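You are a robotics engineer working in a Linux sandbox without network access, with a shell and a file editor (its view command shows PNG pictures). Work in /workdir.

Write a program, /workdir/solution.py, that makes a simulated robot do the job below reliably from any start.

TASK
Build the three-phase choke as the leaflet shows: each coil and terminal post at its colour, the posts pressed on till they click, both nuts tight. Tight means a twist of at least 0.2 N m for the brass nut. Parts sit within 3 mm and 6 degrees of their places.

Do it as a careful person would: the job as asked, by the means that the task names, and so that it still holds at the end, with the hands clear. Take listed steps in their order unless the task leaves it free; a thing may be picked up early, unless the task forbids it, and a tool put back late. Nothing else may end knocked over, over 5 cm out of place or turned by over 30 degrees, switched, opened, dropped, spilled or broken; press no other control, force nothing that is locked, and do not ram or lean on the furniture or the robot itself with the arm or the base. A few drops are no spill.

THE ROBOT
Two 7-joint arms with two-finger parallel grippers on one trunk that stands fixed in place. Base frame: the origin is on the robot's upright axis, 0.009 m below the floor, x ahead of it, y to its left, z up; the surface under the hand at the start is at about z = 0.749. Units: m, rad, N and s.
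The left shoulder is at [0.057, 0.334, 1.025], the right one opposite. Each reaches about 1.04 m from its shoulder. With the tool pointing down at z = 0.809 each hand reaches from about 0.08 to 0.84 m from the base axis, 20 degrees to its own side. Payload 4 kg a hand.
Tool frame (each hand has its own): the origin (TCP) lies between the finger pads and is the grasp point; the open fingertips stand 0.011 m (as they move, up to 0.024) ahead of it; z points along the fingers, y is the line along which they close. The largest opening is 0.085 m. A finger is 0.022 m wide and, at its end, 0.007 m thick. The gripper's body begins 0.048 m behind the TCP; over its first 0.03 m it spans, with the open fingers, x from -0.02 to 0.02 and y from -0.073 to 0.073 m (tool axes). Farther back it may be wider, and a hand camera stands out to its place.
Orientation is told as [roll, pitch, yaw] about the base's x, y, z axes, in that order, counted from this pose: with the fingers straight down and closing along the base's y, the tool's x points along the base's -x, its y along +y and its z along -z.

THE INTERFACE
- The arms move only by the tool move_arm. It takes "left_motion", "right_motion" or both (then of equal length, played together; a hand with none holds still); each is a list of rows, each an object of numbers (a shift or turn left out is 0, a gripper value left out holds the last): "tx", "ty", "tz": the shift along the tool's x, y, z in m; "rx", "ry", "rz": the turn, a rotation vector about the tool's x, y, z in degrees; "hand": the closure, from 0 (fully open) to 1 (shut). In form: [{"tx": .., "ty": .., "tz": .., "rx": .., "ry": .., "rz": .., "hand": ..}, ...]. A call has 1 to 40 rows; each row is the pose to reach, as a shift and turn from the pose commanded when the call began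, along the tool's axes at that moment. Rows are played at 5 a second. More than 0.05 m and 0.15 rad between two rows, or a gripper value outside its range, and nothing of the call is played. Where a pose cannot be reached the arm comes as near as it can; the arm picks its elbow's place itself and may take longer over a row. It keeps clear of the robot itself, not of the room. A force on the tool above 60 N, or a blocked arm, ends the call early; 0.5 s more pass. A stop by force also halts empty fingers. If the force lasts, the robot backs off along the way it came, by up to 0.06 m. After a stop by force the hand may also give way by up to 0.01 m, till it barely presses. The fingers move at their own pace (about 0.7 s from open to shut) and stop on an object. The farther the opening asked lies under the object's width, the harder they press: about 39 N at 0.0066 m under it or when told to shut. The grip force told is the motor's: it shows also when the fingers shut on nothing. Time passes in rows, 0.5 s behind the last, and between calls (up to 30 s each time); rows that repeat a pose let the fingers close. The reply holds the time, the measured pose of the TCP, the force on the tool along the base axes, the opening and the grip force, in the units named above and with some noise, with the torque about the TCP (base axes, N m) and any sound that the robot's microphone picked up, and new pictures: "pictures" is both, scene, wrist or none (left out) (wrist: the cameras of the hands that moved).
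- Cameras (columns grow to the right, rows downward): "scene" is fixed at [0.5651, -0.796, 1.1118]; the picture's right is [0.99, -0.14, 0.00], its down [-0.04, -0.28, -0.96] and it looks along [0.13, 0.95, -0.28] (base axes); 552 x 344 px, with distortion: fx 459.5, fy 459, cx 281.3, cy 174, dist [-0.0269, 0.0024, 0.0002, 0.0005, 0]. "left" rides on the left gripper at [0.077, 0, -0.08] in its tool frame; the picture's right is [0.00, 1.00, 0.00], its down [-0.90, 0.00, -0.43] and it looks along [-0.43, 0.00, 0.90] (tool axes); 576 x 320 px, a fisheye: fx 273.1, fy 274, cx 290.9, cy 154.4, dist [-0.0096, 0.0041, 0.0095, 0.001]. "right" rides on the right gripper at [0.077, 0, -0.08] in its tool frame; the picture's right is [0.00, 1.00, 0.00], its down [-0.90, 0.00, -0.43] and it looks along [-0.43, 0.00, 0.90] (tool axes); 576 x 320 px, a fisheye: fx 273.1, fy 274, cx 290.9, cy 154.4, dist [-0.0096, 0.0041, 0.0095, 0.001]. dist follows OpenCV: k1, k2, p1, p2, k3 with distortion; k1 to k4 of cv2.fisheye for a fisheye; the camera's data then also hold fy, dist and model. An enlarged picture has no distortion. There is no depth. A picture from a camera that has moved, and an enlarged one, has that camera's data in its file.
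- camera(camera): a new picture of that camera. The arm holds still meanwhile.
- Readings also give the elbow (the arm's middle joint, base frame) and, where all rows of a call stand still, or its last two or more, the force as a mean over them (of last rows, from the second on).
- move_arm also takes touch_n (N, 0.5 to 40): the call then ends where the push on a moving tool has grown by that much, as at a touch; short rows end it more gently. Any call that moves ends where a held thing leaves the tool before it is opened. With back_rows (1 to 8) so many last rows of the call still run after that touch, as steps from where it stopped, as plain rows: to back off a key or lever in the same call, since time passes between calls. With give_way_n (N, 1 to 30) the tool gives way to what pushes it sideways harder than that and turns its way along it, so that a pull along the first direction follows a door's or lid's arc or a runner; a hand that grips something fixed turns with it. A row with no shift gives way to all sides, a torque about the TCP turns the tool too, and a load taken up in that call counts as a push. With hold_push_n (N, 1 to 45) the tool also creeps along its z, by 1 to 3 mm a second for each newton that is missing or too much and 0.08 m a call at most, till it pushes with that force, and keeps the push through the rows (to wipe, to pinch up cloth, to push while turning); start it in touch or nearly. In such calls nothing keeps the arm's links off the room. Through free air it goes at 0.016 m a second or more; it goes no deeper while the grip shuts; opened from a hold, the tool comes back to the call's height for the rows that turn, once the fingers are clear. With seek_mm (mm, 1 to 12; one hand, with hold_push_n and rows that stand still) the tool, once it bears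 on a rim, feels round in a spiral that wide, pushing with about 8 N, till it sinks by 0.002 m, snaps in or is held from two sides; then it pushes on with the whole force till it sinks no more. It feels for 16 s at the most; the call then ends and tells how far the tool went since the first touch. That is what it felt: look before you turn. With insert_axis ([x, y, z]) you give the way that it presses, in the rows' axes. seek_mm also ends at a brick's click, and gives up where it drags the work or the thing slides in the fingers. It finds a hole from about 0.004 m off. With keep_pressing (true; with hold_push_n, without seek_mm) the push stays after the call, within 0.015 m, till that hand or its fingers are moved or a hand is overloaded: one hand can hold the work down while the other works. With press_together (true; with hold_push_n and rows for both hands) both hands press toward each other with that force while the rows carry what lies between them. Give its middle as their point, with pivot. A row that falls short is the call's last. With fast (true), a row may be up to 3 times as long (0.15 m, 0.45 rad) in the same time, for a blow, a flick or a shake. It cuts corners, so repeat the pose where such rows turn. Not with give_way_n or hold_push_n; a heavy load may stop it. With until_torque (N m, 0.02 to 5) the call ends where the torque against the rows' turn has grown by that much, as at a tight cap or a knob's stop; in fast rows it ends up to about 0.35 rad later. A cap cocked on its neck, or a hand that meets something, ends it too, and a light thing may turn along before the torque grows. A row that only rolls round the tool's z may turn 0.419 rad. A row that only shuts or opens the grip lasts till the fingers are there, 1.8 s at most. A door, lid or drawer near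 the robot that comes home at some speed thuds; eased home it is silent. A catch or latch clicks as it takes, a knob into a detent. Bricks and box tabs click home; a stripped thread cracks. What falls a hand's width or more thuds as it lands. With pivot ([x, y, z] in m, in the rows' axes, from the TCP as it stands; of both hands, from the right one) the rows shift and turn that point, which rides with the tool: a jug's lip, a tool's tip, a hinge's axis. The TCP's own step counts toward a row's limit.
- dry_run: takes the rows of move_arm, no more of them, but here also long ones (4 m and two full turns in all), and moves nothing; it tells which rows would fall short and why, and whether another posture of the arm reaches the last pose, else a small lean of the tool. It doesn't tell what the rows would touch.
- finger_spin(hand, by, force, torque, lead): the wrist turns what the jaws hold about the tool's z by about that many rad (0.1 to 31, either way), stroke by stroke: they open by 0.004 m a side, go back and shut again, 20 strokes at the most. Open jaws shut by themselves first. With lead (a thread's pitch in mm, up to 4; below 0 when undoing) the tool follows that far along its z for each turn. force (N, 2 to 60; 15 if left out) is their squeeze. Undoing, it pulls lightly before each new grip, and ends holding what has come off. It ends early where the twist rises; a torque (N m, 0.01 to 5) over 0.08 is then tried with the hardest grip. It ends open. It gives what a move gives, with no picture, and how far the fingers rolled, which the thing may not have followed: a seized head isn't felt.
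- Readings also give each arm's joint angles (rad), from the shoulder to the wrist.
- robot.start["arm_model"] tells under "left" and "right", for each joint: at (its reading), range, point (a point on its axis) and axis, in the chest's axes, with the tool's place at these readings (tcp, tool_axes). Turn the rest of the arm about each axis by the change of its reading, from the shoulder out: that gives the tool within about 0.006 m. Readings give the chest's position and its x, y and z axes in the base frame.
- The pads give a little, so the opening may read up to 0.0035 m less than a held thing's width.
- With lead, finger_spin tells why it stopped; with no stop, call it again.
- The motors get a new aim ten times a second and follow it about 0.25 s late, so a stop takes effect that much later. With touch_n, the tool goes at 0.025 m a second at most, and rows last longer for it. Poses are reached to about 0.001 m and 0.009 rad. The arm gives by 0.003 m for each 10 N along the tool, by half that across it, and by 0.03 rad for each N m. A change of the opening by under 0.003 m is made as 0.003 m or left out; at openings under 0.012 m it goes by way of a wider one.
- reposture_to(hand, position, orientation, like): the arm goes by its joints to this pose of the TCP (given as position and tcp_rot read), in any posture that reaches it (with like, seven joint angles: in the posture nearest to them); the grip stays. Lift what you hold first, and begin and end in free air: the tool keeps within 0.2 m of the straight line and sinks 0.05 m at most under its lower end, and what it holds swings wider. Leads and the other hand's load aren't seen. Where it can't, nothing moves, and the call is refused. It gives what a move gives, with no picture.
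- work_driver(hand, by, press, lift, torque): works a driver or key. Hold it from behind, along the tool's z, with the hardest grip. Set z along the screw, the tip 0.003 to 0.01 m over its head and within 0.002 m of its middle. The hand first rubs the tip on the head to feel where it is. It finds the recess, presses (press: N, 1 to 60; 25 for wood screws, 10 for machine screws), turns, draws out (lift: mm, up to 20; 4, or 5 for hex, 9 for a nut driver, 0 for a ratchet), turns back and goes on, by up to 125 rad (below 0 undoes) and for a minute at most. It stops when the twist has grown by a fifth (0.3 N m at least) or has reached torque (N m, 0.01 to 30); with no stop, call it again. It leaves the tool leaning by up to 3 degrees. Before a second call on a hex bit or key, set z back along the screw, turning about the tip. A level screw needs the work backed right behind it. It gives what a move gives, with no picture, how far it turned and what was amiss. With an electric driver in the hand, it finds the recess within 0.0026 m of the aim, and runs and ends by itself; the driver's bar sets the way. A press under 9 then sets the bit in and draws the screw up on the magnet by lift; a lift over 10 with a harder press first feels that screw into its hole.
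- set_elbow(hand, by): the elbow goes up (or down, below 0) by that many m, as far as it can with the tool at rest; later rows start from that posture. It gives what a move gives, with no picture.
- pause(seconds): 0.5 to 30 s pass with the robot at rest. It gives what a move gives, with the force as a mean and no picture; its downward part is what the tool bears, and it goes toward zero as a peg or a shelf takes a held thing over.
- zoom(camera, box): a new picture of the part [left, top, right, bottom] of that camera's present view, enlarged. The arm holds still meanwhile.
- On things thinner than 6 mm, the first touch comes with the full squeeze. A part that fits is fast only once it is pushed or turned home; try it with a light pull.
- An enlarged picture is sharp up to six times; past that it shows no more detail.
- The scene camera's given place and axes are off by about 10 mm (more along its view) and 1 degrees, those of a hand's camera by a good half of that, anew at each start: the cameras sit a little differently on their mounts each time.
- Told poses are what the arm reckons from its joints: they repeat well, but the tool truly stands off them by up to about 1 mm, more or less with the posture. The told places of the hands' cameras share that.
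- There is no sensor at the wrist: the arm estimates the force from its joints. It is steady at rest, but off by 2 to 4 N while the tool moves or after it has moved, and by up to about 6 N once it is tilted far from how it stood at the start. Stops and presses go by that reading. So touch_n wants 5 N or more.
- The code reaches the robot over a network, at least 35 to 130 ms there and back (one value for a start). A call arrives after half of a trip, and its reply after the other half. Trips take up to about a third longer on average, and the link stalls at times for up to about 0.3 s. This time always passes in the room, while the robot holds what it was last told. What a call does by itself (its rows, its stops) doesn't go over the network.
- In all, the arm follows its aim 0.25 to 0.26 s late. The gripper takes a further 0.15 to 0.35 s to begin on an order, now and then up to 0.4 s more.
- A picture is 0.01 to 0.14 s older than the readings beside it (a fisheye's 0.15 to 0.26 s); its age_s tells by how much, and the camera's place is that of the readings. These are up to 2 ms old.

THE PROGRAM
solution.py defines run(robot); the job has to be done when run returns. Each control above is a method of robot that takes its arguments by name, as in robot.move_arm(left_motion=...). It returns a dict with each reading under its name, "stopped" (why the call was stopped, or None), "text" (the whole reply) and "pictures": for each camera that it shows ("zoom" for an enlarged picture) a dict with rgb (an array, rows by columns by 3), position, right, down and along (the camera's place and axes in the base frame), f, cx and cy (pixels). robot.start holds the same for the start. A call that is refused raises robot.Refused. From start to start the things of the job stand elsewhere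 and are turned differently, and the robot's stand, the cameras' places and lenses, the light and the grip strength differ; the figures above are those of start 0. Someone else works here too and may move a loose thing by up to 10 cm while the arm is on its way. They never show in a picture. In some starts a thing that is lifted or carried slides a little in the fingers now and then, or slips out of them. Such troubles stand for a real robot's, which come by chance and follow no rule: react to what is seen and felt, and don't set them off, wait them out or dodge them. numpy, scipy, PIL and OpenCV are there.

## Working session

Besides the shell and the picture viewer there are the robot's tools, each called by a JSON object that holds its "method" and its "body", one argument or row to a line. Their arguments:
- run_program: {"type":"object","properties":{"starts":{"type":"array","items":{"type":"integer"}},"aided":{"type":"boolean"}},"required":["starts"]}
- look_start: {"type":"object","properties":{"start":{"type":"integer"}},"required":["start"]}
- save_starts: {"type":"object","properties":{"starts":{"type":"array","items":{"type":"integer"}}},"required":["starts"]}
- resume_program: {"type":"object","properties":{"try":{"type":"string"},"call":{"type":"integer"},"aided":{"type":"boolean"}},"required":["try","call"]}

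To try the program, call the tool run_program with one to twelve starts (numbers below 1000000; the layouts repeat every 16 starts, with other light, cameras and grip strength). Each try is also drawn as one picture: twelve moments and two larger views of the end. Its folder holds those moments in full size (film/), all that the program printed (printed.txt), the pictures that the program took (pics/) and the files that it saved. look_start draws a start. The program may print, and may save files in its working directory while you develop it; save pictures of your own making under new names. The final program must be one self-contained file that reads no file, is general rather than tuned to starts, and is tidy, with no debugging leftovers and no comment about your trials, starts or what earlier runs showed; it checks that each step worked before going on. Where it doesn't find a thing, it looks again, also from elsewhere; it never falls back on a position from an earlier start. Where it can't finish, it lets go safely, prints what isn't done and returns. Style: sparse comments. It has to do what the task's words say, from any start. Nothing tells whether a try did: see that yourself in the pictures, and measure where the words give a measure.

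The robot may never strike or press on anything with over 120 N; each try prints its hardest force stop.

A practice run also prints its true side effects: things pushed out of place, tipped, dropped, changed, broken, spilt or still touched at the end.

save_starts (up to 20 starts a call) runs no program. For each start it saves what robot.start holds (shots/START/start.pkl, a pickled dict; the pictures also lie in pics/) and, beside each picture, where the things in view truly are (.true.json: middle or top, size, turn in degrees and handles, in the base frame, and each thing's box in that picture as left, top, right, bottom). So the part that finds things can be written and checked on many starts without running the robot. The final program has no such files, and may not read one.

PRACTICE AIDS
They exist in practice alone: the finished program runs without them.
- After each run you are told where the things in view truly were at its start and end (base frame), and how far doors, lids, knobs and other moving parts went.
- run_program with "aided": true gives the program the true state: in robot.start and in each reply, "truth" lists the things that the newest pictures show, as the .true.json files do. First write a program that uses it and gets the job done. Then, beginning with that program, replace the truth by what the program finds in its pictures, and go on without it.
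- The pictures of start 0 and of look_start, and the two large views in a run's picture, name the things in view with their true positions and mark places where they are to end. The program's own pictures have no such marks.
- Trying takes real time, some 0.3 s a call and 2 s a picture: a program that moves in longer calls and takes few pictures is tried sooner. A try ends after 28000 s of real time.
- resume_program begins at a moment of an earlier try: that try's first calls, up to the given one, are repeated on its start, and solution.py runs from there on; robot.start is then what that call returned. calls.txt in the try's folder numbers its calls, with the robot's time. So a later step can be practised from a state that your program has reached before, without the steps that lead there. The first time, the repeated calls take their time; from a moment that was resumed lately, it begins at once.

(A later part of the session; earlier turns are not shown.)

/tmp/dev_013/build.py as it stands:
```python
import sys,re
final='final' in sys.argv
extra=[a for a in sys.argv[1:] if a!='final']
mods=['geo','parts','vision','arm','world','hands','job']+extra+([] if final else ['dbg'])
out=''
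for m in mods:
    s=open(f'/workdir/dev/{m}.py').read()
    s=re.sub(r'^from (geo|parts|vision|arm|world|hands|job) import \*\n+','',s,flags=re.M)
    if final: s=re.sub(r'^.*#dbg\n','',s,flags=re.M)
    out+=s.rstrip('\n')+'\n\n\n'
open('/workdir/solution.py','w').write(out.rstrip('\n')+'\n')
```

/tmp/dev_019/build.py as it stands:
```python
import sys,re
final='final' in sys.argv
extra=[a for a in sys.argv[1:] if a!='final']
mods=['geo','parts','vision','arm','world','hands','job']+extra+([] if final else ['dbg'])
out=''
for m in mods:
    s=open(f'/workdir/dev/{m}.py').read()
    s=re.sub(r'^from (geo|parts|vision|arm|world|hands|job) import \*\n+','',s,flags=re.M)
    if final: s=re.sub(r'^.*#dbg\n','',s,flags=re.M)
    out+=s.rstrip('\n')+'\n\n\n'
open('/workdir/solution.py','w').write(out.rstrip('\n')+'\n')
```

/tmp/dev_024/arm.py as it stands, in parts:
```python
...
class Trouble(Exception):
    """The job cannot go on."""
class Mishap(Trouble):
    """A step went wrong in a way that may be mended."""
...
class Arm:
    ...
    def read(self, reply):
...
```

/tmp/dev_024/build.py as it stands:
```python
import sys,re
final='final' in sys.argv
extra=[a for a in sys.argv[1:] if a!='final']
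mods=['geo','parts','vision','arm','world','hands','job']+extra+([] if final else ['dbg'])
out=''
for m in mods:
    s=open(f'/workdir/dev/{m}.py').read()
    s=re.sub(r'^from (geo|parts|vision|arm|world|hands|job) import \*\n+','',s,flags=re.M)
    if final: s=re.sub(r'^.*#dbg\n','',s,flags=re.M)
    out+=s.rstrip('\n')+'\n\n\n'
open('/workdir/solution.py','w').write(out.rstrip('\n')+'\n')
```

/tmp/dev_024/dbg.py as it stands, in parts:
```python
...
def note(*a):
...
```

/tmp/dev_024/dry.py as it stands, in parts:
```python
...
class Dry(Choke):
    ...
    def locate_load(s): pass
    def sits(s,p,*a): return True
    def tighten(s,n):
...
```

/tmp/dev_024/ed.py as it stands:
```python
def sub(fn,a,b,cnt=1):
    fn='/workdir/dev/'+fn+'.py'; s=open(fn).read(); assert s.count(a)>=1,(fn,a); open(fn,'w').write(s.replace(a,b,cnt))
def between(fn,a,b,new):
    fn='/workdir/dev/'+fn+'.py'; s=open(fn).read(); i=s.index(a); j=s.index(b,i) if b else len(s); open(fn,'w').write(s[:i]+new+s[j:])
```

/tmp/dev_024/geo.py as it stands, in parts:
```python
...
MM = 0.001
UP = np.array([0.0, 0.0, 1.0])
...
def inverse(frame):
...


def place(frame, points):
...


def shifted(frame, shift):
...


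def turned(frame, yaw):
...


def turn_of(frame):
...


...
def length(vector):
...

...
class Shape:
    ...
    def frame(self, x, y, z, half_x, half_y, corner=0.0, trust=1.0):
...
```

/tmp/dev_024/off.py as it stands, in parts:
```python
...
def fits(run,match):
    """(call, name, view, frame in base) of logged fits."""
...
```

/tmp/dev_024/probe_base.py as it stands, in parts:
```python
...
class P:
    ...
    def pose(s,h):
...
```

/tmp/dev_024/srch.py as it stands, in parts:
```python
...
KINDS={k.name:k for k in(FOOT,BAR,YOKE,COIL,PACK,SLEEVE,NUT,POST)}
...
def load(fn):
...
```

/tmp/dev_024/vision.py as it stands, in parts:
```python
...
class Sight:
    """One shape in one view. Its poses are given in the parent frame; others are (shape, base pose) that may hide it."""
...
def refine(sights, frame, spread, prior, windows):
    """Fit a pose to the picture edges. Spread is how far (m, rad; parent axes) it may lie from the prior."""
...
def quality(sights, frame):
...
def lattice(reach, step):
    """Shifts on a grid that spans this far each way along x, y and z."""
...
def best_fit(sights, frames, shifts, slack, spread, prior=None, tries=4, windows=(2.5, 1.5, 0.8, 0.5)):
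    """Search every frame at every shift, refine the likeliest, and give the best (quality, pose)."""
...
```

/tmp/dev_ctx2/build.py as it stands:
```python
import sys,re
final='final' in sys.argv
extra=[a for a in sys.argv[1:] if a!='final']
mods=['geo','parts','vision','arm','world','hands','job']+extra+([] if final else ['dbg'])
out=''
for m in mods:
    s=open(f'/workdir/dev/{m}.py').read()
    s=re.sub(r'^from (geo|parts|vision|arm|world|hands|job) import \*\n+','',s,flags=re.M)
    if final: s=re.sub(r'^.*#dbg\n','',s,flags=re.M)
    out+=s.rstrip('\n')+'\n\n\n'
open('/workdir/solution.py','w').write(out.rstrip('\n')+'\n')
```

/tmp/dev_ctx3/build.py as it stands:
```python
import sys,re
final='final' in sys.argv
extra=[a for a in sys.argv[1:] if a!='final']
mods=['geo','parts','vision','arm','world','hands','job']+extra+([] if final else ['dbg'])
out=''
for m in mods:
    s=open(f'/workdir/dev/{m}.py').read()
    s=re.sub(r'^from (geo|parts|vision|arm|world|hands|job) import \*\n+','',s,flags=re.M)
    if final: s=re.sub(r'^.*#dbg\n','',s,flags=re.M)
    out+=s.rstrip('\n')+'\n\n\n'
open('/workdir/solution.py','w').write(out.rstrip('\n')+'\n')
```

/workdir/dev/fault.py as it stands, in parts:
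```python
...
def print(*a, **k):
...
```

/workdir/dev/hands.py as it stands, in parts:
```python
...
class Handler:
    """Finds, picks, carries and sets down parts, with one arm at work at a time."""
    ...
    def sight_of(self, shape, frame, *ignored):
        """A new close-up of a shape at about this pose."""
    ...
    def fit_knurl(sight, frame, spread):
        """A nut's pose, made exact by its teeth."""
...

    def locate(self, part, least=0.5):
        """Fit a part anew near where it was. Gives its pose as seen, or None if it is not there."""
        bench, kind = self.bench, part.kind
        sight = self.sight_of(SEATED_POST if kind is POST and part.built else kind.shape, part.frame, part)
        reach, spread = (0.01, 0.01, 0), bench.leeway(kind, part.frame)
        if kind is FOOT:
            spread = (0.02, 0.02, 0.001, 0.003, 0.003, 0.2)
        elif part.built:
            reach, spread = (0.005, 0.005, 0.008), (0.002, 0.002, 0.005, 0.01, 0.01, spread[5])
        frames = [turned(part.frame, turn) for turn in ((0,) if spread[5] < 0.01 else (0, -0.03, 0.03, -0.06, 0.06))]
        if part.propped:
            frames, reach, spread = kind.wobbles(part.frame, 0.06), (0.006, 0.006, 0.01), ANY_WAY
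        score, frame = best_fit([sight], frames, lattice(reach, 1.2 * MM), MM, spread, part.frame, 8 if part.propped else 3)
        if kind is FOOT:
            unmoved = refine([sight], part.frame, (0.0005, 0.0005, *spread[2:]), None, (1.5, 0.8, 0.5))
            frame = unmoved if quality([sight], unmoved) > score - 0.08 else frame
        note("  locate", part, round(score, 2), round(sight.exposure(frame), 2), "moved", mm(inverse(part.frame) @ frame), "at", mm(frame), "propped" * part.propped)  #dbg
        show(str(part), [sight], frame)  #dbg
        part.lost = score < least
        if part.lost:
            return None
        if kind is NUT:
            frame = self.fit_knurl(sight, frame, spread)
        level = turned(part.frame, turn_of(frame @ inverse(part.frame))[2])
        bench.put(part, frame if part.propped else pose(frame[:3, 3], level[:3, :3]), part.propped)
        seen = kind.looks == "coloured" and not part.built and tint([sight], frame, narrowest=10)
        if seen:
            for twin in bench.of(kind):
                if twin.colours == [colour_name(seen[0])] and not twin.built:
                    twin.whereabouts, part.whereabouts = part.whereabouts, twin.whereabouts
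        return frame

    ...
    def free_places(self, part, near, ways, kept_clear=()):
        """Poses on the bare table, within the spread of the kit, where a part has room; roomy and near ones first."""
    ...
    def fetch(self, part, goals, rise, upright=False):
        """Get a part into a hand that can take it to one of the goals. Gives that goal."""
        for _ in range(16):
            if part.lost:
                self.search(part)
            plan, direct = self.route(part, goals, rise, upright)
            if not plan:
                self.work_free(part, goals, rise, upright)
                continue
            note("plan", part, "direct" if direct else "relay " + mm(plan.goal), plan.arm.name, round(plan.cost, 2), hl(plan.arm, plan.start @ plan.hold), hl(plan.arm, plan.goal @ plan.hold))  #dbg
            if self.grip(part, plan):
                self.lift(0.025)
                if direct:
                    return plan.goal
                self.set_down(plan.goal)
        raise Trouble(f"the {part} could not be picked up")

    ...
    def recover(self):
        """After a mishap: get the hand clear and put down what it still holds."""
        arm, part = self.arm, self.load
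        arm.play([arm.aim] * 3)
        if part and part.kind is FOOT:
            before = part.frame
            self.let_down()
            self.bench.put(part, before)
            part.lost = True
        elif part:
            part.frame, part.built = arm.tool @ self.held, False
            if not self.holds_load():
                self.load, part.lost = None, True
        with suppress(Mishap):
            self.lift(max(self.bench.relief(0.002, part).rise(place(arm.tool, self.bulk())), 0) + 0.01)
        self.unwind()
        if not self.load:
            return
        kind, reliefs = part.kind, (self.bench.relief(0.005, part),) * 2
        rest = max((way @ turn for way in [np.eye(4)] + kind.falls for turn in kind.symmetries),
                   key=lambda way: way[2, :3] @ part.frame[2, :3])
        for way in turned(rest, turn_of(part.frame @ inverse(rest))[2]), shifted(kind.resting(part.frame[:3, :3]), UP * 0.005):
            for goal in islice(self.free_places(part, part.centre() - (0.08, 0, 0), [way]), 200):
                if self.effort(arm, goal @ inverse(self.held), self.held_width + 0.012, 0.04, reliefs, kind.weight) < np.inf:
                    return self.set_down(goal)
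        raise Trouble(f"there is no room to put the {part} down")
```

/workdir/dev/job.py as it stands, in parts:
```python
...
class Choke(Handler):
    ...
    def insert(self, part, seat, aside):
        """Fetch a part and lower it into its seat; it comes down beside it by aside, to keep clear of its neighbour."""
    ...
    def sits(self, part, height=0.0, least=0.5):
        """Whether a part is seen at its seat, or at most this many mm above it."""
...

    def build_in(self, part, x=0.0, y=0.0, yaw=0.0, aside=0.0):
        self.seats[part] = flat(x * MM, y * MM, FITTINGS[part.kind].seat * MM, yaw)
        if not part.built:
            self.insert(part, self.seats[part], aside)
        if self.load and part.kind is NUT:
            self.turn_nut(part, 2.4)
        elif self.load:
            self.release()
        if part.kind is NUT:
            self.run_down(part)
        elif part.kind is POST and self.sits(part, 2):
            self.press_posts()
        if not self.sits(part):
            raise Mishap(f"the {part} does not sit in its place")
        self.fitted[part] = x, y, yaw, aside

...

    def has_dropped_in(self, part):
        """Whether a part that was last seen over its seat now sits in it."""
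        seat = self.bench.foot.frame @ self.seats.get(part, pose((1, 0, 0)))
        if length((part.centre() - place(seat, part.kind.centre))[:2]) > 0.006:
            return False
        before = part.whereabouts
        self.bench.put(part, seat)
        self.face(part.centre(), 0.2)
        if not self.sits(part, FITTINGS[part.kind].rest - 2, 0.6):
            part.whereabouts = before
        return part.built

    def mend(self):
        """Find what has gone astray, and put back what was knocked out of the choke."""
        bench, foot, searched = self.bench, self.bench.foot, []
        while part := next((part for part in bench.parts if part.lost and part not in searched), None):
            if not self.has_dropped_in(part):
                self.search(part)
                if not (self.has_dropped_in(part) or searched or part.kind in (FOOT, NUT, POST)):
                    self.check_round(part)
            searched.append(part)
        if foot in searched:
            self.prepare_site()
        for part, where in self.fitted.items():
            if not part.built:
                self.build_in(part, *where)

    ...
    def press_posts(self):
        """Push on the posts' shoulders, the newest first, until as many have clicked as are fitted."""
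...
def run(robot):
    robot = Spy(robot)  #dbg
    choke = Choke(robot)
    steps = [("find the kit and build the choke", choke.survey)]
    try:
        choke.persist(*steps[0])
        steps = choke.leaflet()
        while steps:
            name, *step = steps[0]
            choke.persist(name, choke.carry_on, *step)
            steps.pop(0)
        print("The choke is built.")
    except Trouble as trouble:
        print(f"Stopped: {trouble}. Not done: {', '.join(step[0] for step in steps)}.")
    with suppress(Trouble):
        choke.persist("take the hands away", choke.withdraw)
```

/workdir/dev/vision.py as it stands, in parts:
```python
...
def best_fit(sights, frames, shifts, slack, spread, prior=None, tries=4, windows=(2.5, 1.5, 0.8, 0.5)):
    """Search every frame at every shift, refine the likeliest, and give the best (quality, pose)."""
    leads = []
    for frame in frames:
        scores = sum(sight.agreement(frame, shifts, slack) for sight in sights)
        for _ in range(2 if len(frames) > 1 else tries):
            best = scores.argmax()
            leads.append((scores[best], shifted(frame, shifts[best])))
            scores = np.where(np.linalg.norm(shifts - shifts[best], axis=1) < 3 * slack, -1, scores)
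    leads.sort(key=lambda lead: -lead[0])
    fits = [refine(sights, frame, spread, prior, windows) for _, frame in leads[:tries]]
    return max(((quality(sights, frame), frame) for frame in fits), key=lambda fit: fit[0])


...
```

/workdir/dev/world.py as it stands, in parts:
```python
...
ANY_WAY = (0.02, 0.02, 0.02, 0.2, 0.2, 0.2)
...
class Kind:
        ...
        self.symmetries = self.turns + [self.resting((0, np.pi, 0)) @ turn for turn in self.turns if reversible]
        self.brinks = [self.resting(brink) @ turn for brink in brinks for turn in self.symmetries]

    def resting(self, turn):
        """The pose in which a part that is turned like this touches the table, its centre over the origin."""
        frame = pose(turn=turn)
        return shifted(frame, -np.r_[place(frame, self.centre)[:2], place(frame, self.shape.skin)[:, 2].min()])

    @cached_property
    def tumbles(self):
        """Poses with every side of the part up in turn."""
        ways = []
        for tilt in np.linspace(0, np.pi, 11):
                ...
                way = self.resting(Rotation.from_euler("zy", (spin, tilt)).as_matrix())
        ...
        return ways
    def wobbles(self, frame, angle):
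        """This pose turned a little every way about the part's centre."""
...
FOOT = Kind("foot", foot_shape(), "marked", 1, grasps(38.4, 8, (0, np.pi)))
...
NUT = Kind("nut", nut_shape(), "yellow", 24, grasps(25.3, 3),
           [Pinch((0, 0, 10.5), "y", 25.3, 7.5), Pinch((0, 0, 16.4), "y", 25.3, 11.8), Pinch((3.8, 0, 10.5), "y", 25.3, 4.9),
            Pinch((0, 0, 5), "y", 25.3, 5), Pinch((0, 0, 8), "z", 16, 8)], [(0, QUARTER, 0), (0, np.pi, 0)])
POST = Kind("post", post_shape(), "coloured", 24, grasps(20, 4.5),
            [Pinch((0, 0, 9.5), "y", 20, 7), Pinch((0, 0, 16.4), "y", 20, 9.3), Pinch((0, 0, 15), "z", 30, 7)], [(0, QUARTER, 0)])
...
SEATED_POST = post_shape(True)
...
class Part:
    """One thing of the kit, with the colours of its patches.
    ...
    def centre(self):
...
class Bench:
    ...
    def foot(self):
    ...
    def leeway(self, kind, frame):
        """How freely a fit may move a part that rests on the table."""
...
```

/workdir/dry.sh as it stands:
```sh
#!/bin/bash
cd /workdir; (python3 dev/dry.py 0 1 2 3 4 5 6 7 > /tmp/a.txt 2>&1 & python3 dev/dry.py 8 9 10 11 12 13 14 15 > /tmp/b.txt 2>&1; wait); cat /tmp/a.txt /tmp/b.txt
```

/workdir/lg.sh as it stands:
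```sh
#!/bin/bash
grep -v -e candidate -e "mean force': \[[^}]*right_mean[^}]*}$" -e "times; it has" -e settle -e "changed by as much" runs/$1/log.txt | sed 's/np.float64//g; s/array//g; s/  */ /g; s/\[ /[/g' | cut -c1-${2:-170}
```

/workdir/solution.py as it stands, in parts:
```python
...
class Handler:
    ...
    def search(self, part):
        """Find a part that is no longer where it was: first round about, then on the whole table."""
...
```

```bash
cd /workdir && grep -l "'pop'" runs/0*/log.txt; python3 - <<'E'
import sys; sys.path.insert(0,'dev')
from ed import *
s=open('dev/job.py').read()
i=s.index('    def has_dropped_in'); j=s.index('    def mend')
block=s[i:j]; s=s[:i]+s[j:]
block=block.replace('has_dropped_in','is_home').replace('"""Whether a part that was last seen over its seat now sits in it."""','"""Whether a part that was last seen near its seat sits in it, by a new look from above."""')
block+='''    def check_seated(self, part, height=0.0):
        if not (self.sits(part, height) or self.is_home(part)):
            raise Mishap(f"the {part} does not sit in its place")

'''
k=s.index('    def build_in'); s=(s[:k]+block+s[k:]).replace('has_dropped_in','is_home')
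open('dev/job.py','w').write(s)
sub('job','''        elif part.kind is POST and self.sits(part, 2):
            self.press_posts()
        if not self.sits(part):
            raise Mishap(f"the {part} does not sit in its place")
''','''        elif part.kind is POST:
            self.check_seated(part, 2)
            self.press_posts()
        self.check_seated(part)
''')
sub('job','''    except Trouble as trouble:
        print(f"Stopped''','''    except Exception as trouble:
        print(f"Stopped''')
E
sed -i 's/    def sits(s,p,\*a): return True/    def sits(s,p,*a): return True/' dev/dry.py; python3 dev/build.py; export OMP_NUM_THREADS=1 OPENBLAS_NUM_THREADS=1; python3 dev/dry.py 5 | cut -c1-300; for s in 17 22 25 30; do echo == $s; ./lg.sh 025_start$s 165 | grep -E "FAULT|search|plan .* relay|shove|MISHAP|touched|\] move " | grep -v injected | cut -c1-150; done
```

```text
runs/010_start2/log.txt
runs/019_start18/log.txt
5 16s rows 2532: move clamp bar [  6.3 -39.5   0. ] [   0    0 -250] | cbar L0.47 | sslee L0.35 | sslee R0.36 | ppack L0.43 | ppack L1.01 | ppack L1.14 | easiest 0.1 left (h-0.31 l0.10) | easiest 0.35 left (h1.26 l0.00) | rcoil R0.61 | ycoil R0.46 | bcoil R0.4 | yyoke R0.45 | cbar L1.02 | nnut L0.01
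== 17
[29 57s] move clamp bar [6.3 19. -0. ] [0 0 -250]
[55 143s] FAULT sleeve [754.3 67.7 814.4] [-6 44 314]
[65 164s] search sleeve sleeve 0.79 [778.8 66.4 754.3] [1679 818 -1679] propped;
[71 187s] plan sleeve relay [503.8 52.3 745.9] [0 0 -483] right 4.45 (h-2.38 l0.84) (h-0.48 l0.75)
[74 205s] plan sleeve relay [415. 52.3 753.4] [2221 0 2221] right 2.98 (h-2.31 l0.42) (h-0.00 l0.41)
[76 212s] plan sleeve relay [503.8 52.3 843.5] [1143 2926 0] right 3.3 (h-2.30 l0.61) (h-0.74 l0.79)
[78 216s] plan sleeve relay [503.8 52.3 843.5] [2926 -1143 0] right 2.91 (h-2.31 l0.61) (h-0.74 l0.78)
[80 219s] plan sleeve relay [503.8 52.3 843.5] [1143 2926 0] right 3.22 (h-2.37 l0.66) (h-0.74 l0.90)
[82 223s] plan sleeve relay [503.8 52.3 843.5] [751 3051 0] right 4.22 (h-2.41 l0.84) (h-0.48 l0.74)
[84 226s] plan sleeve relay [503.8 52.3 745.9] [0 0 565] left 2.23 (h0.92 l0.82) (h0.56 l0.81)
[87 246s] plan sleeve relay [503.8 52.3 745.9] [0 0 -2577] left 2.47 (h0.89 l0.80) (h0.56 l0.80)
[89 249s] plan sleeve relay [503.8 52.3 843.5] [1143 2926 0] right 3.0 (h-2.31 l0.61) (h-0.74 l0.91)
[92 268s] plan sleeve relay [503.8 52.3 843.5] [1143 2926 0] right 2.95 (h-2.31 l0.61) (h-0.74 l0.76)
[94 271s] plan sleeve relay [503.8 52.3 843.5] [2926 -1143 0] right 2.97 (h-2.32 l0.61) (h-0.74 l0.90)
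[96 274s] plan sleeve relay [503.8 52.3 745.9] [0 0 -2577] left 2.53 (h0.85 l0.80) (h0.56 l0.92)
[100 294s] MISHAP the sleeve is not where it was None
[108 310s] search sleeve sleeve 0.77 [717.3 -9.5 753.5] [-692 1461 690] propped;
[114 332s] plan sleeve relay [415. 52.6 753.5] [2221 0 2221] left 2.25 (h0.87 l0.38) (h0.00 l0.17)
[116 343s] plan sleeve relay [415. 52.6 753.5] [0 1571 0] left 2.74 (h0.88 l0.34) (h0.00 l0.21)
[118 350s] plan sleeve relay [415. 52.6 753.5] [0 1571 0] right 2.52 (h-2.28 l0.41) (h-0.00 l0.43)
[121 372s] plan sleeve relay [503.8 52.6 746. ] [0 0 -2577] left 2.75 (h0.89 l0.60) (h0.56 l0.81)
[124 391s] plan sleeve relay [503.8 52.6 746. ] [0 0 -2577] left 2.94 (h0.89 l0.60) (h0.56 l0.90)
[126 394s] plan sleeve relay [503.8 52.6 843.6] [1142 2927 0] right 3.01 (h-2.31 l0.61) (h-0.74 l0.92)
[131 415s] plan sleeve relay [503.8 52.6 843.6] [1142 2927 0] right 2.87 (h-2.30 l0.61) (h-0.74 l0.78)
[133 418s] plan sleeve relay [503.8 52.6 843.6] [2927 -1142 0] right 2.83 (h-2.29 l0.60) (h-0.74 l0.87)
[135 421s] plan sleeve relay [503.8 52.6 746. ] [0 0 565] left 3.15 (h0.87 l0.60) (h0.56 l0.89)
[138 440s] plan sleeve relay [503.8 52.6 746. ] [0 0 2397] right 2.57 (h-2.33 l0.62) (h-0.74 l0.92)
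[142 459s] plan sleeve relay [503.8 52.6 843.6] [1142 2927 0] right 2.89 (h-2.31 l0.61) (h-0.74 l0.92)
[156 489s] plan sleeve relay [503.8 52.6 746. ] [0 0 303] right 0.0 (h0.30 l0.00) (h0.30 l0.00)
[199 575s] FAULT sleeve [709.4 -107.2 885.3] [6 37 -560]
[209 595s] search sleeve sleeve 0.77 [732.5 -222.5 753.7] [-1382 1087 1382] propped; sleeve 0.51 [704.8 -100.2 739.9] [833 1341 -1330] propped;
[217 622s] plan sleeve relay [570.2 -138.2 843.6] [2752 -1514 0] right 1.71 (h-1.33 l0.60) (h-1.01 l0.93)
[219 630s] plan sleeve relay [570.2 -138.2 843.6] [2752 -1514 0] right 3.32 (h-1.30 l0.80) (h-1.01 l0.83)
[221 634s] plan sleeve relay [570.2 -138.2 843.6] [2752 -1514 0] right 2.44 (h-1.34 l0.80) (h-1.01 l0.85)
[223 638s] plan sleeve relay [559. -138.2 753.5] [0 -1571 0] right 1.16 (h-1.33 l0.20) (h-0.00 l0.03)
[225 648s] plan sleeve relay [559. -138.2 753.5] [0 -1571 0] right 1.25 (h-1.32 l0.40) (h-0.00 l0.43)
[227 659s] plan sleeve relay [461.4 -138.2 753.5] [2221 0 2221] right 1.33 (h-1.32 l0.40) (h-0.00 l0.37)
[241 692s] plan sleeve relay [570.2 -138.2 843.6] [1514 2752 0] right 1.9 (h-0.00 l0.80) (h-1.01 l0.77)
[257 723s] plan sleeve relay [570.2 -138.2 746. ] [0 0 41] right 0.0 (h0.04 l0.00) (h0.04 l0.00)
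[323 860s] FAULT pack [714.9 225.6 777.3] [-1 1 -1359]
[333 881s] search pack pack 0.85 [715.3 225.7 752.3] [1 0 1783] propped; pack 0.51 [704.9 274.5 752.4] [-2 -3 1781] propped; pack 0.51 [725.8 176.7 75
[368 950s] FAULT pack [736.5 163.6 811.6] [2 -1 -1400]
[378 971s] search pack pack 0.83 [739. 156.1 764.6] [217 284 -1395] propped;
[383 1006s] plan pack relay [517.1 -73.1 746.3] [0 0 -1529] left 1.94 (h1.74 l0.20) (h1.61 l0.53)
[496 1243s] shove yoke right 1.53 (h0.14 l0.30) [-59. -9.]
[513 1286s] FAULT yoke [708.2 -212.9 816. ] [0 3 -1440]
[523 1304s] search yoke yoke 0.88 [719.1 -203. 761.2] [1351 -954 -954]; yoke 0.60 [707.7 -170.7 761.1] [1345 -955 -960] propped;
[527 1314s] plan yoke relay [514.6 -71.8 757. ] [635 -609 -1441] right 4.21 (h-1.23 l0.20) (h-1.61 l0.79)
[529 1320s] MISHAP the yoke is not where it was None
[537 1335s] search yoke yoke 0.90 [709.5 -283.9 761.1] [1028 1457 1456]; yoke 0.52 [716.5 -243.9 761. ] [1352 -954 -954];
[541 1345s] plan yoke relay [500.3 -72.3 757. ] [616 641 1517] right 3.72 (h-1.23 l0.40) (h-1.69 l0.85)
[565 1391s] search yoke yoke 0.80 [498. -71.3 746.2] [0 -1 1569];
[615 1519s] FAULT nut [493.3 188. 771.7] [0 0 0]
[625 1540s] search nut nut 0.89 [493.8 187.8 745.7] [0 0 0];
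[679 1820s] FAULT nut [657.1 -0.5 882.4] [-3 3 145]
[689 1840s] search nut nut 0.90 [615.1 -3.9 745.1] [0 0 0];
[778 2142s] FAULT yellow post [647.6 53.4 887.2] [8 54 -354]
[788 2162s] search yellow post yellow post 0.71 [636.8 73. 756.4] [-1546 950 1546];
[790 2195s] plan yellow post relay [567.1 -32.8 745.9] [0 0 826] left 2.75 (h2.05 l0.80) (h0.83 l0.77)
[856 2341s] FAULT blue post [509.2 40.7 810.9] [1 2 12]
[866 2362s] search blue post blue post 0.85 [510.3 32.2 745.9] [0 -1 0];
== 22
[40 128s] FAULT sleeve [616.2 169.2 876.5] [-1 -3 761]
[50 147s] search sleeve sleeve 0.78 [596.8 184.4 751.7] [-1339 1119 1340]; sleeve 0.57 [717. 104.1 749.2] [0 0 0] propped;
[61 172s] plan sleeve relay [366.9 151.2 750.9] [2221 0 2221] left 2.31 (h1.75 l0.26) (h0.00 l0.00)
[78 209s] plan sleeve relay [475.7 151.2 841. ] [1540 -2738 0] left 1.71 (h0.00 l0.80) (h1.02 l0.77)
[98 243s] plan sleeve relay [475.7 151.2 743.4] [0 0 -22] left 0.0 (h-0.02 l0.00) (h-0.02 l0.00)
[146 328s] FAULT sleeve [680.1 58.1 817.4] [-7 17 275]
[156 348s] search sleeve sleeve 0.95 [681.4 58.9 743.1] [1 2 0]; sleeve 0.70 [616.9 150.6 748.7] [-2 0 0] propped;
[178 382s] MISHAP the left arm stopped: stopped in row 14 (left hand): the held thing left the tool; the commanded pose is now the measured one [613.4
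[276 569s] FAULT red coil [543.6 -44.9 855.3] [0 2 1555]
[286 586s] search red coil red coil 0.59 [592. -73.9 770.7] [518 -1801 -2058] propped;
[294 622s] move blue coil [-42.3 119.2 1.7] [1 1 0]
[302 644s] FAULT blue coil [492.2 -153.5 773.2] [-2 2 1302]
[323 686s] search blue coil blue coil 0.81 [415.6 -152.9 742.9] [-3 1 1336];
[329 721s] plan red coil relay [435.7 156.5 743.3] [0 0 -1594] right 2.51 (h-1.03 l0.85) (h-0.02 l0.80)
[429 921s] FAULT yoke [694.3 -110.1 769.2] [0 -1 -1525]
[439 940s] search yoke yoke 0.90 [693.7 -110.5 744.5] [-1 -1 1546]; yoke 0.50 [826.8 -69.8 743.3] [1 1 1621];
[575 1498s] MISHAP the left arm stopped: stopped in row 6 (left hand): the held thing left the tool; the commanded pose is now the measured one [568.2
[583 1515s] search red post red post 0.83 [561. 247. 743.5] [0 0 0];
== 25
[40 108s] FAULT sleeve [672.1 69.5 853.2] [2 2 297]
[50 129s] search sleeve sleeve 0.80 [681.1 82.3 754.2] [-1542 951 1544] propped;
[59 154s] plan sleeve relay [360. 99.1 752.8] [0 1571 0] left 2.05 (h2.03 l0.01) (h0.00 l0.09)
[74 200s] plan sleeve relay [468.8 119.1 745.3] [0 0 836] left 1.7 (h0.00 l0.80) (h0.84 l0.77)
[121 297s] FAULT sleeve [743.8 -18.5 775.2] [1 2 0]
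[141 332s] search sleeve sleeve 0.78 [728.4 -80.1 745.5] [-9 0 0];
[182 420s] FAULT pack [665.4 178.9 884.5] [-5 -2 -1669]
[192 441s] search pack pack 0.77 [667.5 180.1 763.9] [2 -3 1469] propped; pack 0.52 [662.4 130.1 763.8] [-1 -1 -1678] propped;
[257 583s] FAULT pack [694.2 127.2 847.3] [-8 0 -1706]
[267 604s] search pack pack 0.77 [704.7 122.1 760. ] [1382 988 1278] propped;
[271 640s] plan pack relay [400.9 -1.5 750.8] [1571 0 0] left 1.54 (h1.45 l0.01) (h0.00 l0.19)
[288 675s] plan pack relay [440.9 -41.5 745.8] [0 0 -1783] right 2.32 (h-1.57 l0.67) (h-0.21 l0.90)
[291 689s] MISHAP the pack is not where it was None
[299 705s] search pack pack 0.89 [341.1 41.1 750.4] [1571 15 14]; pack 0.59 [291.2 40.2 750.6] [1571 15 12]; pack 0.56 [391.1 42. 750.4] [1571 13 14] 
[304 717s] plan pack relay [440.9 -61.5 745.8] [0 0 1359] right 4.07 (h-1.55 l0.80) (h-0.21 l0.77)
[387 908s] FAULT yellow coil [527.1 -96.5 813. ] [3 1 1181]
[397 927s] search yellow coil yellow coil 0.70 [499.7 -186.8 769.1] [-920 1367 921];
[402 963s] plan yellow coil relay [431.1 -24.5 745.1] [0 0 -1783] right 2.52 (h-1.95 l0.87) (h-1.78 l0.70)
[516 1214s] FAULT nut [629.7 169.2 861.1] [-3 0 137]
[526 1235s] search nut nut 0.88 [633.8 158.1 745.6] [0 0 0];
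[579 1499s] FAULT nut [574.9 160.4 770.3] [1 0 0]
[589 1519s] search nut nut 0.89 [574.8 159.7 745.4] [0 1 0];
[636 1748s] FAULT red post [436.6 47.4 769.4] [0 0 -264]
[646 1769s] search red post red post 0.79 [436.2 47. 746.3] [0 0 0]; yellow post 0.58 [438.9 171.6 763.6] [-2332 2057 -140] propped;
[724 1923s] FAULT blue post [604.6 25.4 898.7] [1 0 703]
[734 1942s] search blue post blue post 0.71 [539.7 103.3 755.7] [203 1562 -203];
[736 1975s] plan blue post relay [492.5 -30.4 755.7] [-614 1482 614] left 0.62 (h-0.26 l0.00) (h0.79 l0.00)
[754 2014s] plan blue post relay [503.1 -19.8 745.7] [0 0 -2307] left 2.94 (h0.67 l0.83) (h0.83 l0.77)
== 30
[112 236s] FAULT pack [674.3 285. 801.1] [-7 13 -1634]
[122 257s] search pack pack 0.77 [675.3 284.6 762.7] [3 -3 -1638] propped;
[192 418s] FAULT red coil [423.9 -53.2 769.5] [-1 0 1745]
[254 534s] FAULT blue coil [615.7 -15.4 884. ] [1 -3 -1461]
[264 551s] search blue coil blue coil 0.69 [586.2 -1.7 773.1] [1174 1367 -1033] propped;
[270 587s] plan blue coil relay [439.9 38.2 745.5] [0 0 -1467] right 1.33 (h-1.41 l0.87) (h-1.47 l0.80)
[319 690s] FAULT yoke [714.6 -64. 844. ] [0 -5 1718]
[329 708s] search yoke yoke 0.85 [726.1 -67.9 745. ] [1 0 2837]; yoke 0.55 [875.1 43.5 760.7] [194 -2126 -2127];
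[362 769s] FAULT clamp bar [538.8 42.3 869.6] [-4 4 1673]
[372 787s] search clamp bar clamp bar 0.92 [540.5 43.2 744.8] [0 0 1637]; clamp bar 0.60 [538.2 79.2 744.7] [0 0 1636];
[379 796s] plan clamp bar relay [494.8 47.9 744.8] [0 0 1676] right 2.39 (h-1.51 l0.60) (h-1.47 l0.60)
[470 1127s] FAULT nut [588.7 243. 794.5] [-2 0 1047]
[480 1145s] search nut nut 0.91 [589.4 243. 744.4] [0 0 0];
[575 1458s] FAULT yellow post [515.4 186.4 780.3] [-1 -2 105]
[585 1478s] search yellow post yellow post 0.84 [516.9 187.4 745. ] [0 0 0];
```

```bash
cd /workdir && ./lg.sh 025_start17 150 | grep -v posture | awk '{n=substr($1,2)+0} n>=65&&n<=160' | grep -E "locate|grip|set down|in hand" | sed 's/locate sleeve//' | head -50; ./lg.sh 019_start18 150 | grep -B4 -A3 "'pop'"
```

```text
[67 184s]  0.81 0.95 moved [-0.2 -0.9 0.1] [17 -24 -31] at [777.9 66.8 754.5] [1662 825 -1728] propped
[70 187s] locate foot 0.88 0.98 moved [-0.2 0.1 0.1] [0 0 -1] at [687.3 -32.6 745.9] [0 0 -1530] 
[71 187s]  0.95 0.81 moved [0.7 0.2 0.2] [1 -3 0] at [807.7 14.7 752. ] [0 -1 0] 
[74 205s]  0.87 0.76 moved [0.3 2. -0.2] [30 15 423] at [779.5 65.9 753.7] [1710 652 -1630] propped
[76 212s]  0.74 1.0 moved [-14.2 1.1 2.9] [17 171 28] at [775.3 65.5 739.8] [684 -1248 657] propped
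[78 216s]  0.83 0.97 moved [3.8 0.2 4.2] [-5 -5 19] at [718.9 -6.2 760.2] [-1884 -761 -1473] propped
[80 219s]  0.83 0.91 moved [1.1 0.1 -3.1] [6 -121 -98] at [716.7 -8.7 759.7] [-695 1531 686] propped
[82 223s]  0.87 0.69 moved [-1. 0.2 -0.3] [0 39 16] at [716.4 -8.9 758.7] [-1755 -509 -1483] propped
[84 226s]  0.86 0.49 moved [11.6 -0. -7.2] [1 65 34] at [714.5 -16.4 770. ] [-1701 -444 -1510] propped
[87 246s]  0.63 0.84 moved [-7.5 6.2 -3.6] [10 2 170] at [778.3 62.6 764.9] [413 -1631 931] propped
[89 249s]  0.81 0.6 moved [11.1 -3.2 -1.8] [-31 -85 54] at [778.1 65.6 753.6] [1656 628 -1636] propped
[92 268s]  0.73 0.98 moved [0.6 0.3 5. ] [2 -150 21] at [719.2 -5.6 759.6] [-1903 -761 -1448] propped
[94 271s]  0.84 0.83 moved [-2.8 0.2 -2.9] [0 143 8] at [717. -8.2 757.4] [-1779 -685 -1560] propped
[96 274s]  0.82 0.82 moved [1.7 0.2 -1.6] [24 -216 -184] at [715.6 -9.2 755.8] [-623 1315 657] propped
[100 294s]  0.13 0.39 moved [-8.6 -3.2 19.5] [-49 -255 -24] at [763.6 49.8 775.8] [1591 734 -1756] propped
[110 329s]  0.82 0.95 moved [-4. 0.5 -0.7] [-7 23 -60] at [716.4 -9.7 757.5] [-749 1453 643] propped
[113 332s] locate foot 0.87 0.98 moved [-0.3 0.1 0.1] [0 0 0] at [687.3 -32.4 746. ] [0 0 -1530] 
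[114 332s]  0.94 0.81 moved [0.1 0.4 0.1] [1 -3 0] at [807.7 15. 752.1] [1 -1 0] 
[116 343s]  0.74 0.76 moved [-4.1 -0.1 0.3] [14 38 303] at [717.4 -10.3 753.5] [-1664 -836 -1695] propped
[118 350s]  0.7 0.85 moved [-4.5 0.5 -0.2] [13 52 -161] at [715.9 -9.4 757.7] [-993 1275 339] propped
[121 372s]  0.81 0.98 moved [6.1 0.3 -2. ] [-2 -129 77] at [779. 67.3 748.2] [1530 732 -1805] propped
[124 391s]  0.79 0.84 moved [-4.1 -0.2 3.4] [11 92 40] at [777.1 65.3 752.8] [1632 731 -1722] propped
[126 394s]  0.75 0.8 moved [-0. 0.7 -3.9] [6 21 105] at [780.1 67.9 752.5] [1665 639 -1636] propped
[131 415s]  0.83 0.91 moved [5.5 0.4 0.7] [4 -143 -17] at [719. -6.9 762.7] [-1885 -786 -1479] propped
[133 418s]  0.78 0.92 moved [-1.4 -0.1 -2. ] [-6 86 -35] at [717.5 -8.4 761.7] [-1807 -778 -1575] propped
[135 421s]  0.82 0.94 moved [1.5 0.4 -0.2] [3 -27 -57] at [716.8 -8.4 760.3] [-711 1537 673] propped
[138 440s]  0.79 0.81 moved [-0.1 0.3 -1. ] [0 -26 -161] at [779.4 67.4 752.4] [772 -1338 561] propped
[142 459s]  0.79 0.82 moved [1.9 -0.5 1.2] [-1 0 60] at [779.3 66.1 754.3] [733 -1365 608] propped
[144 463s]  0.81 0.94 moved [0.4 -0.1 -0.1] [1 -12 0] at [716.6 -8.6 759.8] [-1775 -714 -1580] propped
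[148 470s] grip 0.0139 [1.6 -0.2 0.5] off [0.4 0.6 -0.3] [1 -1 2]
[151 479s] in hand sleeve 0.96 moved [-0.24 -0.6 0.35] [-5. -6. 9.] [-1.4 2.1 0.3]
[154 484s] set down [0.2 0.2 -0. ] [0 -3 -1] [-0.2 0.7 2.5]
[158 499s]  0.97 1.0 moved [-0.4 0.2 -0.2] [3 4 0] at [503.4 52.7 745.8] [2 4 303] 
[477 1284s] press [-2.6 -1.9 -28.8] [-0.3 0.9 -5.9] [-2.6 -2.7 32.2]
[478 1285s] press [-3.1 -2.5 -33.6] [-0.4 0.8 -5.9] [-3.5 -3.4 39.3]
[479 1287s] move_arm None {'heard': 'snap'}
[479 1287s] press [-3.8 -3.1 -38.4] [-0.2 0.7 -6.4] [-4.2 -4.4 45.4]
[480 1290s] move_arm None {'heard': 'pop'}
[480 1290s] ease [-0.2 0.7 -6.4] [-0.1 1. -5.4] [-0.1 -1.4 4.5]
[484 1296s] locate blue post 0.92 0.97 moved [0.3 -0.2 4.9] [-21 59 -1] at [591.9 -44.1 859.3] [18 25 -1303] 
[488 1304s] grip 0.0195 [2.5 1.5 3.8] off [0. 0. 0.2] [-2 0 -2]
```

```bash
cd /workdir && export OMP_NUM_THREADS=1 OPENBLAS_NUM_THREADS=1; python3 - <<'E'
import sys; sys.path.insert(0,'dev')
from ed import *
sub('world','''    @cached_property
    def tumbles(self):''','''    def settled(self, frame):
        """The way to lie on the table, as from resting, that is nearest to this pose."""
        ways = (way @ turn for way in [np.eye(4), *self.falls] for turn in self.symmetries)
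        rest = max(ways, key=lambda way: way[2, :3] @ frame[2, :3])
        return self.resting(turned(rest, turn_of(frame @ inverse(rest))[2])[:3, :3])

    @cached_property
    def tumbles(self):''')
between('hands','        rest = max((way @ turn for way in [np.eye(4)] + kind.falls','            for goal in islice(self.free_places(part, part.centre() - (0.08','''        for way in kind.settled(part.frame), shifted(kind.resting(part.frame[:3, :3]), UP * 0.005):
''')
E
python3 dev/build.py; cat > /tmp/flat.py <<'E'
import sys,re; sys.path.insert(0,'/workdir/dev')
import off
from srch import *
for run in sys.argv[1:]:
    L=open(f'/workdir/runs/{run}/log.txt').read()
    calls={int(c) for c in re.findall(r'\[(\d+) \d+s\] +locate .*propped',L)}
    table=float(re.findall(r'locate foot.* at \[ *\S+ +\S+ +([\d.]+)',L)[0])*MM
    for c,name,v,fr in off.fits(run,lambda c,n:c in calls):
        kind=KINDS[name if name in KINDS else name.split()[-1]]; s=Sight(v,kind.shape)
        ly=shifted(kind.settled(fr),np.r_[place(fr,kind.centre)[:2],table]); d=np.abs(place(ly,kind.core)-place(fr,kind.core)).max()
        if d>.02: continue
        sc,f=best_fit([s],[turned(ly,t) for t in(0,-.03,.03,-.06,.06)],lattice((.01,.01,0),1.2*MM),MM,(.02,.02,.0004,.002,.002,.2),None,3)
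        print(run[-2:],c,name,round(d*1e3),round(quality([s],fr),2),round(sc,2),np.round(place(f,kind.centre)*1e3).astype(int),end=' | ')
    print()
E
python3 /tmp/flat.py 025_start17 025_start19 025_start25 025_start30 024_start40
```

```text
17 67 sleeve 3 0.81 0.81 [748  29 755] | 17 74 sleeve 2 0.86 0.86 [748  29 754] | 17 76 sleeve 13 0.74 0.7 [748  29 757] | 17 78 sleeve 10 0.82 0.77 [747  28 757] | 17 80 sleeve 6 0.82 0.76 [748  29 754] | 17 82 sleeve 5 0.86 0.85 [748  28 757] | 17 84 sleeve 20 0.86 0.92 [747  29 753] | 17 87 sleeve 12 0.52 0.53 [750  32 756] | 17 89 sleeve 6 0.52 0.41 [752  34 755] | 17 92 sleeve 12 0.72 0.69 [747  28 756] | 17 94 sleeve 4 0.83 0.81 [748  29 754] | 17 96 sleeve 16 0.82 0.73 [748  29 754] | 17 110 sleeve 4 0.82 0.81 [748  28 755] | 17 116 sleeve 1 0.74 0.7 [748  28 755] | 17 118 sleeve 4 0.7 0.7 [747  28 755] | 17 121 sleeve 10 0.81 0.69 [748  29 757] | 17 124 sleeve 6 0.66 0.59 [749  31 756] | 17 126 sleeve 4 0.57 0.52 [750  32 756] | 17 131 sleeve 8 0.82 0.71 [748  29 754] | 17 133 sleeve 8 0.78 0.71 [748  29 754] | 17 135 sleeve 6 0.82 0.76 [748  29 755] | 17 138 sleeve 4 0.63 0.51 [750  32 756] | 17 142 sleeve 6 0.79 0.78 [748  28 756] | 17 144 sleeve 6 0.81 0.75 [747  28 755] | 17 211 sleeve 4 0.75 0.73 [ 720 -175  755] | 17 219 sleeve 6 0.81 0.81 [ 720 -174  755] | 17 221 sleeve 14 0.85 0.84 [ 720 -174  756] | 17 225 sleeve 2 0.81 0.8 [ 720 -175  753] | 17 227 sleeve 3 0.81 0.78 [ 720 -175  754] | 17 229 sleeve 5 0.83 0.81 [ 720 -174  755] | 17 335 pack 6 0.7 0.5 [717 225 787] | 17 342 pack 6 0.7 0.52 [716 226 790] | 
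19 52 sleeve 5 0.73 0.85 [632  64 781] | 19 63 sleeve 8 0.83 0.54 [630  67 780] | 19 65 sleeve 4 0.64 0.61 [632  67 781] | 19 67 sleeve 14 0.36 0.67 [632  66 781] | 19 77 sleeve 2 0.75 0.91 [632  61 782] | 19 86 sleeve 7 0.81 0.53 [633  70 781] | 19 88 sleeve 5 0.63 0.42 [636  70 779] | 19 90 sleeve 8 0.79 0.49 [634  68 781] | 19 92 sleeve 6 0.83 0.51 [636  70 780] | 19 262 pack 7 0.71 0.43 [768 227 775] | 19 267 pack 7 0.71 0.4 [765 227 772] | 19 332 red coil 16 0.77 0.5 [504 -32 754] | 19 341 red coil 15 0.79 0.47 [507 -33 756] | 19 593 nut 2 0.74 0.7 [618  93 741] | 
25 52 sleeve 8 0.74 0.69 [658 126 755] | 25 62 sleeve 6 0.86 0.79 [658 126 753] | 
30 266 blue coil 7 0.78 0.71 [591 -32 770] | 30 272 blue coil 8 0.8 0.74 [591 -32 768] | 
40 101 pack 6 0.69 0.51 [679 207 776] | 40 109 pack 6 0.65 0.38 [673 208 776] | 
```

```bash
cd /workdir && export OMP_NUM_THREADS=1 OPENBLAS_NUM_THREADS=1; python3 - <<'E'
import sys; sys.path.insert(0,'dev')
from ed import *
between('hands','    def locate(self, part, least=0.5):','        note("  locate", part','''    def fit_near(self, part, sight):
        """The best (quality, pose, spread) for a part near its last pose. A plainer pose wins if it fits almost as well."""
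        bench, kind = self.bench, part.kind

        def fit(frame, reach, spread):
            frames = [turned(frame, turn) for turn in ((0,) if spread[5] < 0.01 else (0, -0.03, 0.03, -0.06, 0.06))]
            return best_fit([sight], frames, lattice(reach, 1.2 * MM), MM, spread, frame, 3)

        spread, plainer = bench.leeway(kind, part.frame), None
        if part.propped:
            spread = ANY_WAY
            score, frame = best_fit([sight], kind.wobbles(part.frame, 0.06), lattice((0.006, 0.006, 0.01), 1.2 * MM), MM,
                                    spread, part.frame, 8)
            lying = shifted(kind.settled(frame), (*place(frame, kind.centre)[:2], bench.table))
            if length(place(frame - lying, kind.centre)) < 0.01:
                _, plainer = fit(lying, (0.01, 0.01, 0), bench.leeway(kind, lying))
        elif part.built:
            spread = (0.002, 0.002, 0.005, 0.01, 0.01, spread[5])
            score, frame = fit(part.frame, (0.005, 0.005, 0.008), spread)
        elif kind is FOOT:
            score, frame = fit(part.frame, (0.01, 0.01, 0), (0.02, 0.02, 0.001, 0.003, 0.003, 0.2))
            plainer = refine([sight], part.frame, (0.0005, 0.0005, 0.001, 0.003, 0.003, 0.2), None, (1.5, 0.8, 0.5))
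        else:
            score, frame = fit(part.frame, (0.01, 0.01, 0), spread)
        if plainer is not None and quality([sight], plainer) > score - 0.09:
            frame = plainer
        return score, self.fit_knurl(sight, frame, spread) if kind is NUT else frame

    def locate(self, part, least=0.5):
        """Look for a part near where it was. Gives its pose as seen, or None if it is not there."""
        bench, kind = self.bench, part.kind
        sight = self.sight_of(SEATED_POST if kind is POST and part.built else kind.shape, part.frame, part)
        score, frame = self.fit_near(part, sight)
'''.replace("(quality, pose, spread)","(quality, pose)"))
sub('hands','''        if kind is NUT:
            frame = self.fit_knurl(sight, frame, spread)
        level =''','''        level =''')
sub('hands','''raise Trouble(f"the {part} could not be picked up")''','''raise Mishap(f"the {part} could not be picked up")''')
E
python3 dev/build.py; sed -n '/def fit_knurl/,/def holds_load/p' dev/hands.py | tail -22; cat > /tmp/flat2.py <<'E'
import sys,re; sys.path.insert(0,'/workdir/dev')
import off
from srch import *
run=sys.argv[1]
L=open(f'/workdir/runs/{run}/log.txt').read()
calls={int(c):'propped' in r for c,r in re.findall(r'\[(\d+) \d+s\] +locate (.*)',L)}
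b,_,_=load(sorted(glob.glob(f'/workdir/runs/{run}/search*.pkl'))[0]); h=Handler.__new__(Handler); h.bench=b
for c,name,v,fr in off.fits(run,lambda c,n:c in calls and c%4==0):
    kind=KINDS[name if name in KINDS else name.split()[-1]]; p=Part(kind,fr,[0],1); p.propped=calls[c]; p.built=not p.propped and fr[2,3]>b.table+.015 and fr[2,2]>.9
    sc,f=h.fit_near(p,Sight(v,kind.shape)); print(c,name[-6:],'P'*p.propped+'B'*int(p.built),round(sc,2),round(length(place(f-fr,kind.centre))*1e3,1),end=' | ')
E
python3 /tmp/flat2.py 025_start17
```

```text
        return score, self.fit_knurl(sight, frame, spread) if kind is NUT else frame

    def locate(self, part, least=0.5):
        """Look for a part near where it was. Gives its pose as seen, or None if it is not there."""
        bench, kind = self.bench, part.kind
        sight = self.sight_of(SEATED_POST if kind is POST and part.built else kind.shape, part.frame, part)
        score, frame = self.fit_near(part, sight)
        note("  locate", part, round(score, 2), round(sight.exposure(frame), 2), "moved", mm(inverse(part.frame) @ frame), "at", mm(frame), "propped" * part.propped)  #dbg
        show(str(part), [sight], frame)  #dbg
        part.lost = score < least
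        if part.lost:
            return None
        level = turned(part.frame, turn_of(frame @ inverse(part.frame))[2])
        bench.put(part, frame if part.propped else pose(frame[:3, 3], level[:3, :3]), part.propped)
        seen = kind.looks == "coloured" and not part.built and tint([sight], frame, narrowest=10)
        if seen:
            for twin in bench.of(kind):
                if twin.colours == [colour_name(seen[0])] and not twin.built:
                    twin.whereabouts, part.whereabouts = part.whereabouts, twin.whereabouts
        return frame

    def holds_load(self):
76 sleeve P 0.73 9.2 | 80 sleeve P 0.79 2.3 | 84 sleeve P 0.81 16.9 | 92 sleeve P 0.73 7.9 | 96 sleeve P 0.82 0.1 | 100 sleeve P 0.25 20.8 | 116 sleeve P 0.73 0.9 | 124 sleeve P 0.66 4.4 | 144 sleeve P 0.81 2.6 | 172 sleeve  0.9 0.0 | 180 foot  0.89 0.0 | 216 e coil  0.81 0.3 | 284 foot  0.79 0.1 | 340 nut  0.72 0.2 | 360 pack  0.85 0.0 | 380 pack P 0.89 0.0 | 400 pack  0.93 0.1 | 408 foot  0.52 0.0 | 416 pack  0.62 0.0 | 456 w coil  0.57 1.3 | 496 e coil B 0.58 1.6 | 588 mp bar  0.97 0.0 | 596 foot  0.41 0.1 | 608 nut  0.7 0.4 | 648 nut B 0.71 0.6 | 732 nut B 0.73 1.0 | 756 d post B 0.85 0.4 | 772 w post  0.87 0.0 | 848 e post  0.76 0.0 | 868 e post  0.85 0.0 | 
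```

```bash
cd /workdir && export OMP_NUM_THREADS=1 OPENBLAS_NUM_THREADS=1; python3 dev/build.py final && cp solution.py /tmp/final.py && python3 dev/build.py && python3 - <<'E'
import ast,re,collections
s=open('/tmp/final.py').read(); t=ast.parse(s)
print(len(s.splitlines()),'lines; >130:',sum(len(l)>130 for l in s.splitlines()),'>120:',sum(len(l)>120 for l in s.splitlines()),'max',max(map(len,s.splitlines())))
words=collections.Counter(re.findall(r'\w+',s))
for n in ast.walk(t):
    if isinstance(n,(ast.FunctionDef,ast.ClassDef)) and words[n.name]<2: print('unused def',n.name)
    if isinstance(n,ast.Name) and isinstance(n.ctx,ast.Store) and words[n.id]<2: print('unused name',n.id)
    if isinstance(n,ast.alias) and words[n.asname or n.name]<2: print('unused import',n.name)
    if isinstance(n,ast.FunctionDef):
        st={x.id for x in ast.walk(n) if isinstance(x,ast.Name) and isinstance(x.ctx,ast.Store)}|{a.arg for a in n.args.args}
        ld={x.id for x in ast.walk(n) if isinstance(x,ast.Name) and isinstance(x.ctx,ast.Load)}
        if st-ld-{'_'}: print(n.name,st-ld-{'_'})
st={x.attr for x in ast.walk(t) if isinstance(x,ast.Attribute) and isinstance(x.ctx,ast.Store)}; ld={x.attr for x in ast.walk(t) if isinstance(x,ast.Attribute) and isinstance(x.ctx,ast.Load)}
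print(st-ld); print([l for l in s.splitlines() if re.search(r'\b(note|show|mm|hl|dump|open)\(',l)])
for i,l in enumerate(s.splitlines()):
    if len(l)>130: print(len(l),l.strip()[:70])
E
./dry.sh | grep -c -v -E "TROUBLE|UNREACH|Error"; grep -h -E "TROUBLE|Error" /tmp/a.txt /tmp/b.txt | cut -c1-200
```

```text
2152 lines; >130: 11 >120: 50 max 138
unused def __str__
unused name STAND_PITCH
set()
[]
138 return [frame @ pose(self.centre, turn) @ pose(-self.centre) for turn 
135 leads = [lead for view in views for lead in scan(view, kind.shape, res
136 _, frame = best_fit(sights, [frame], np.arange(-0.04, 0.06, 0.002)[:, 
133 self.bench.put(part, other.frame @ flat(0, 0, 0, np.pi * (kind is BAR 
138 self.confirm(part, bench.candidates(kind, self.overviews(SURVEY_SPOTS 
133 efforts[key] = cheapest((self.effort(pickup.arm, goal @ pickup.hold, p
134 onward = [self.plan(part, self.pickups(part, shifted(goal, (error, 0, 
134 offset = spot - tips.mean(0) * (1, 1, 0) - ahead * (((tips - tips.mean
133 cost = abs(lean) - 50 * sink + max(self.effort(arm, frame, 0, 0.03, re
133 yield Plan(cost + 10 * length(way), arm, -0.008, 0, inverse(part.frame
133 holds = [(2 * lean, tool_pose((0, 0, 0.025), k * np.pi / 6, lean) @ po
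16
```

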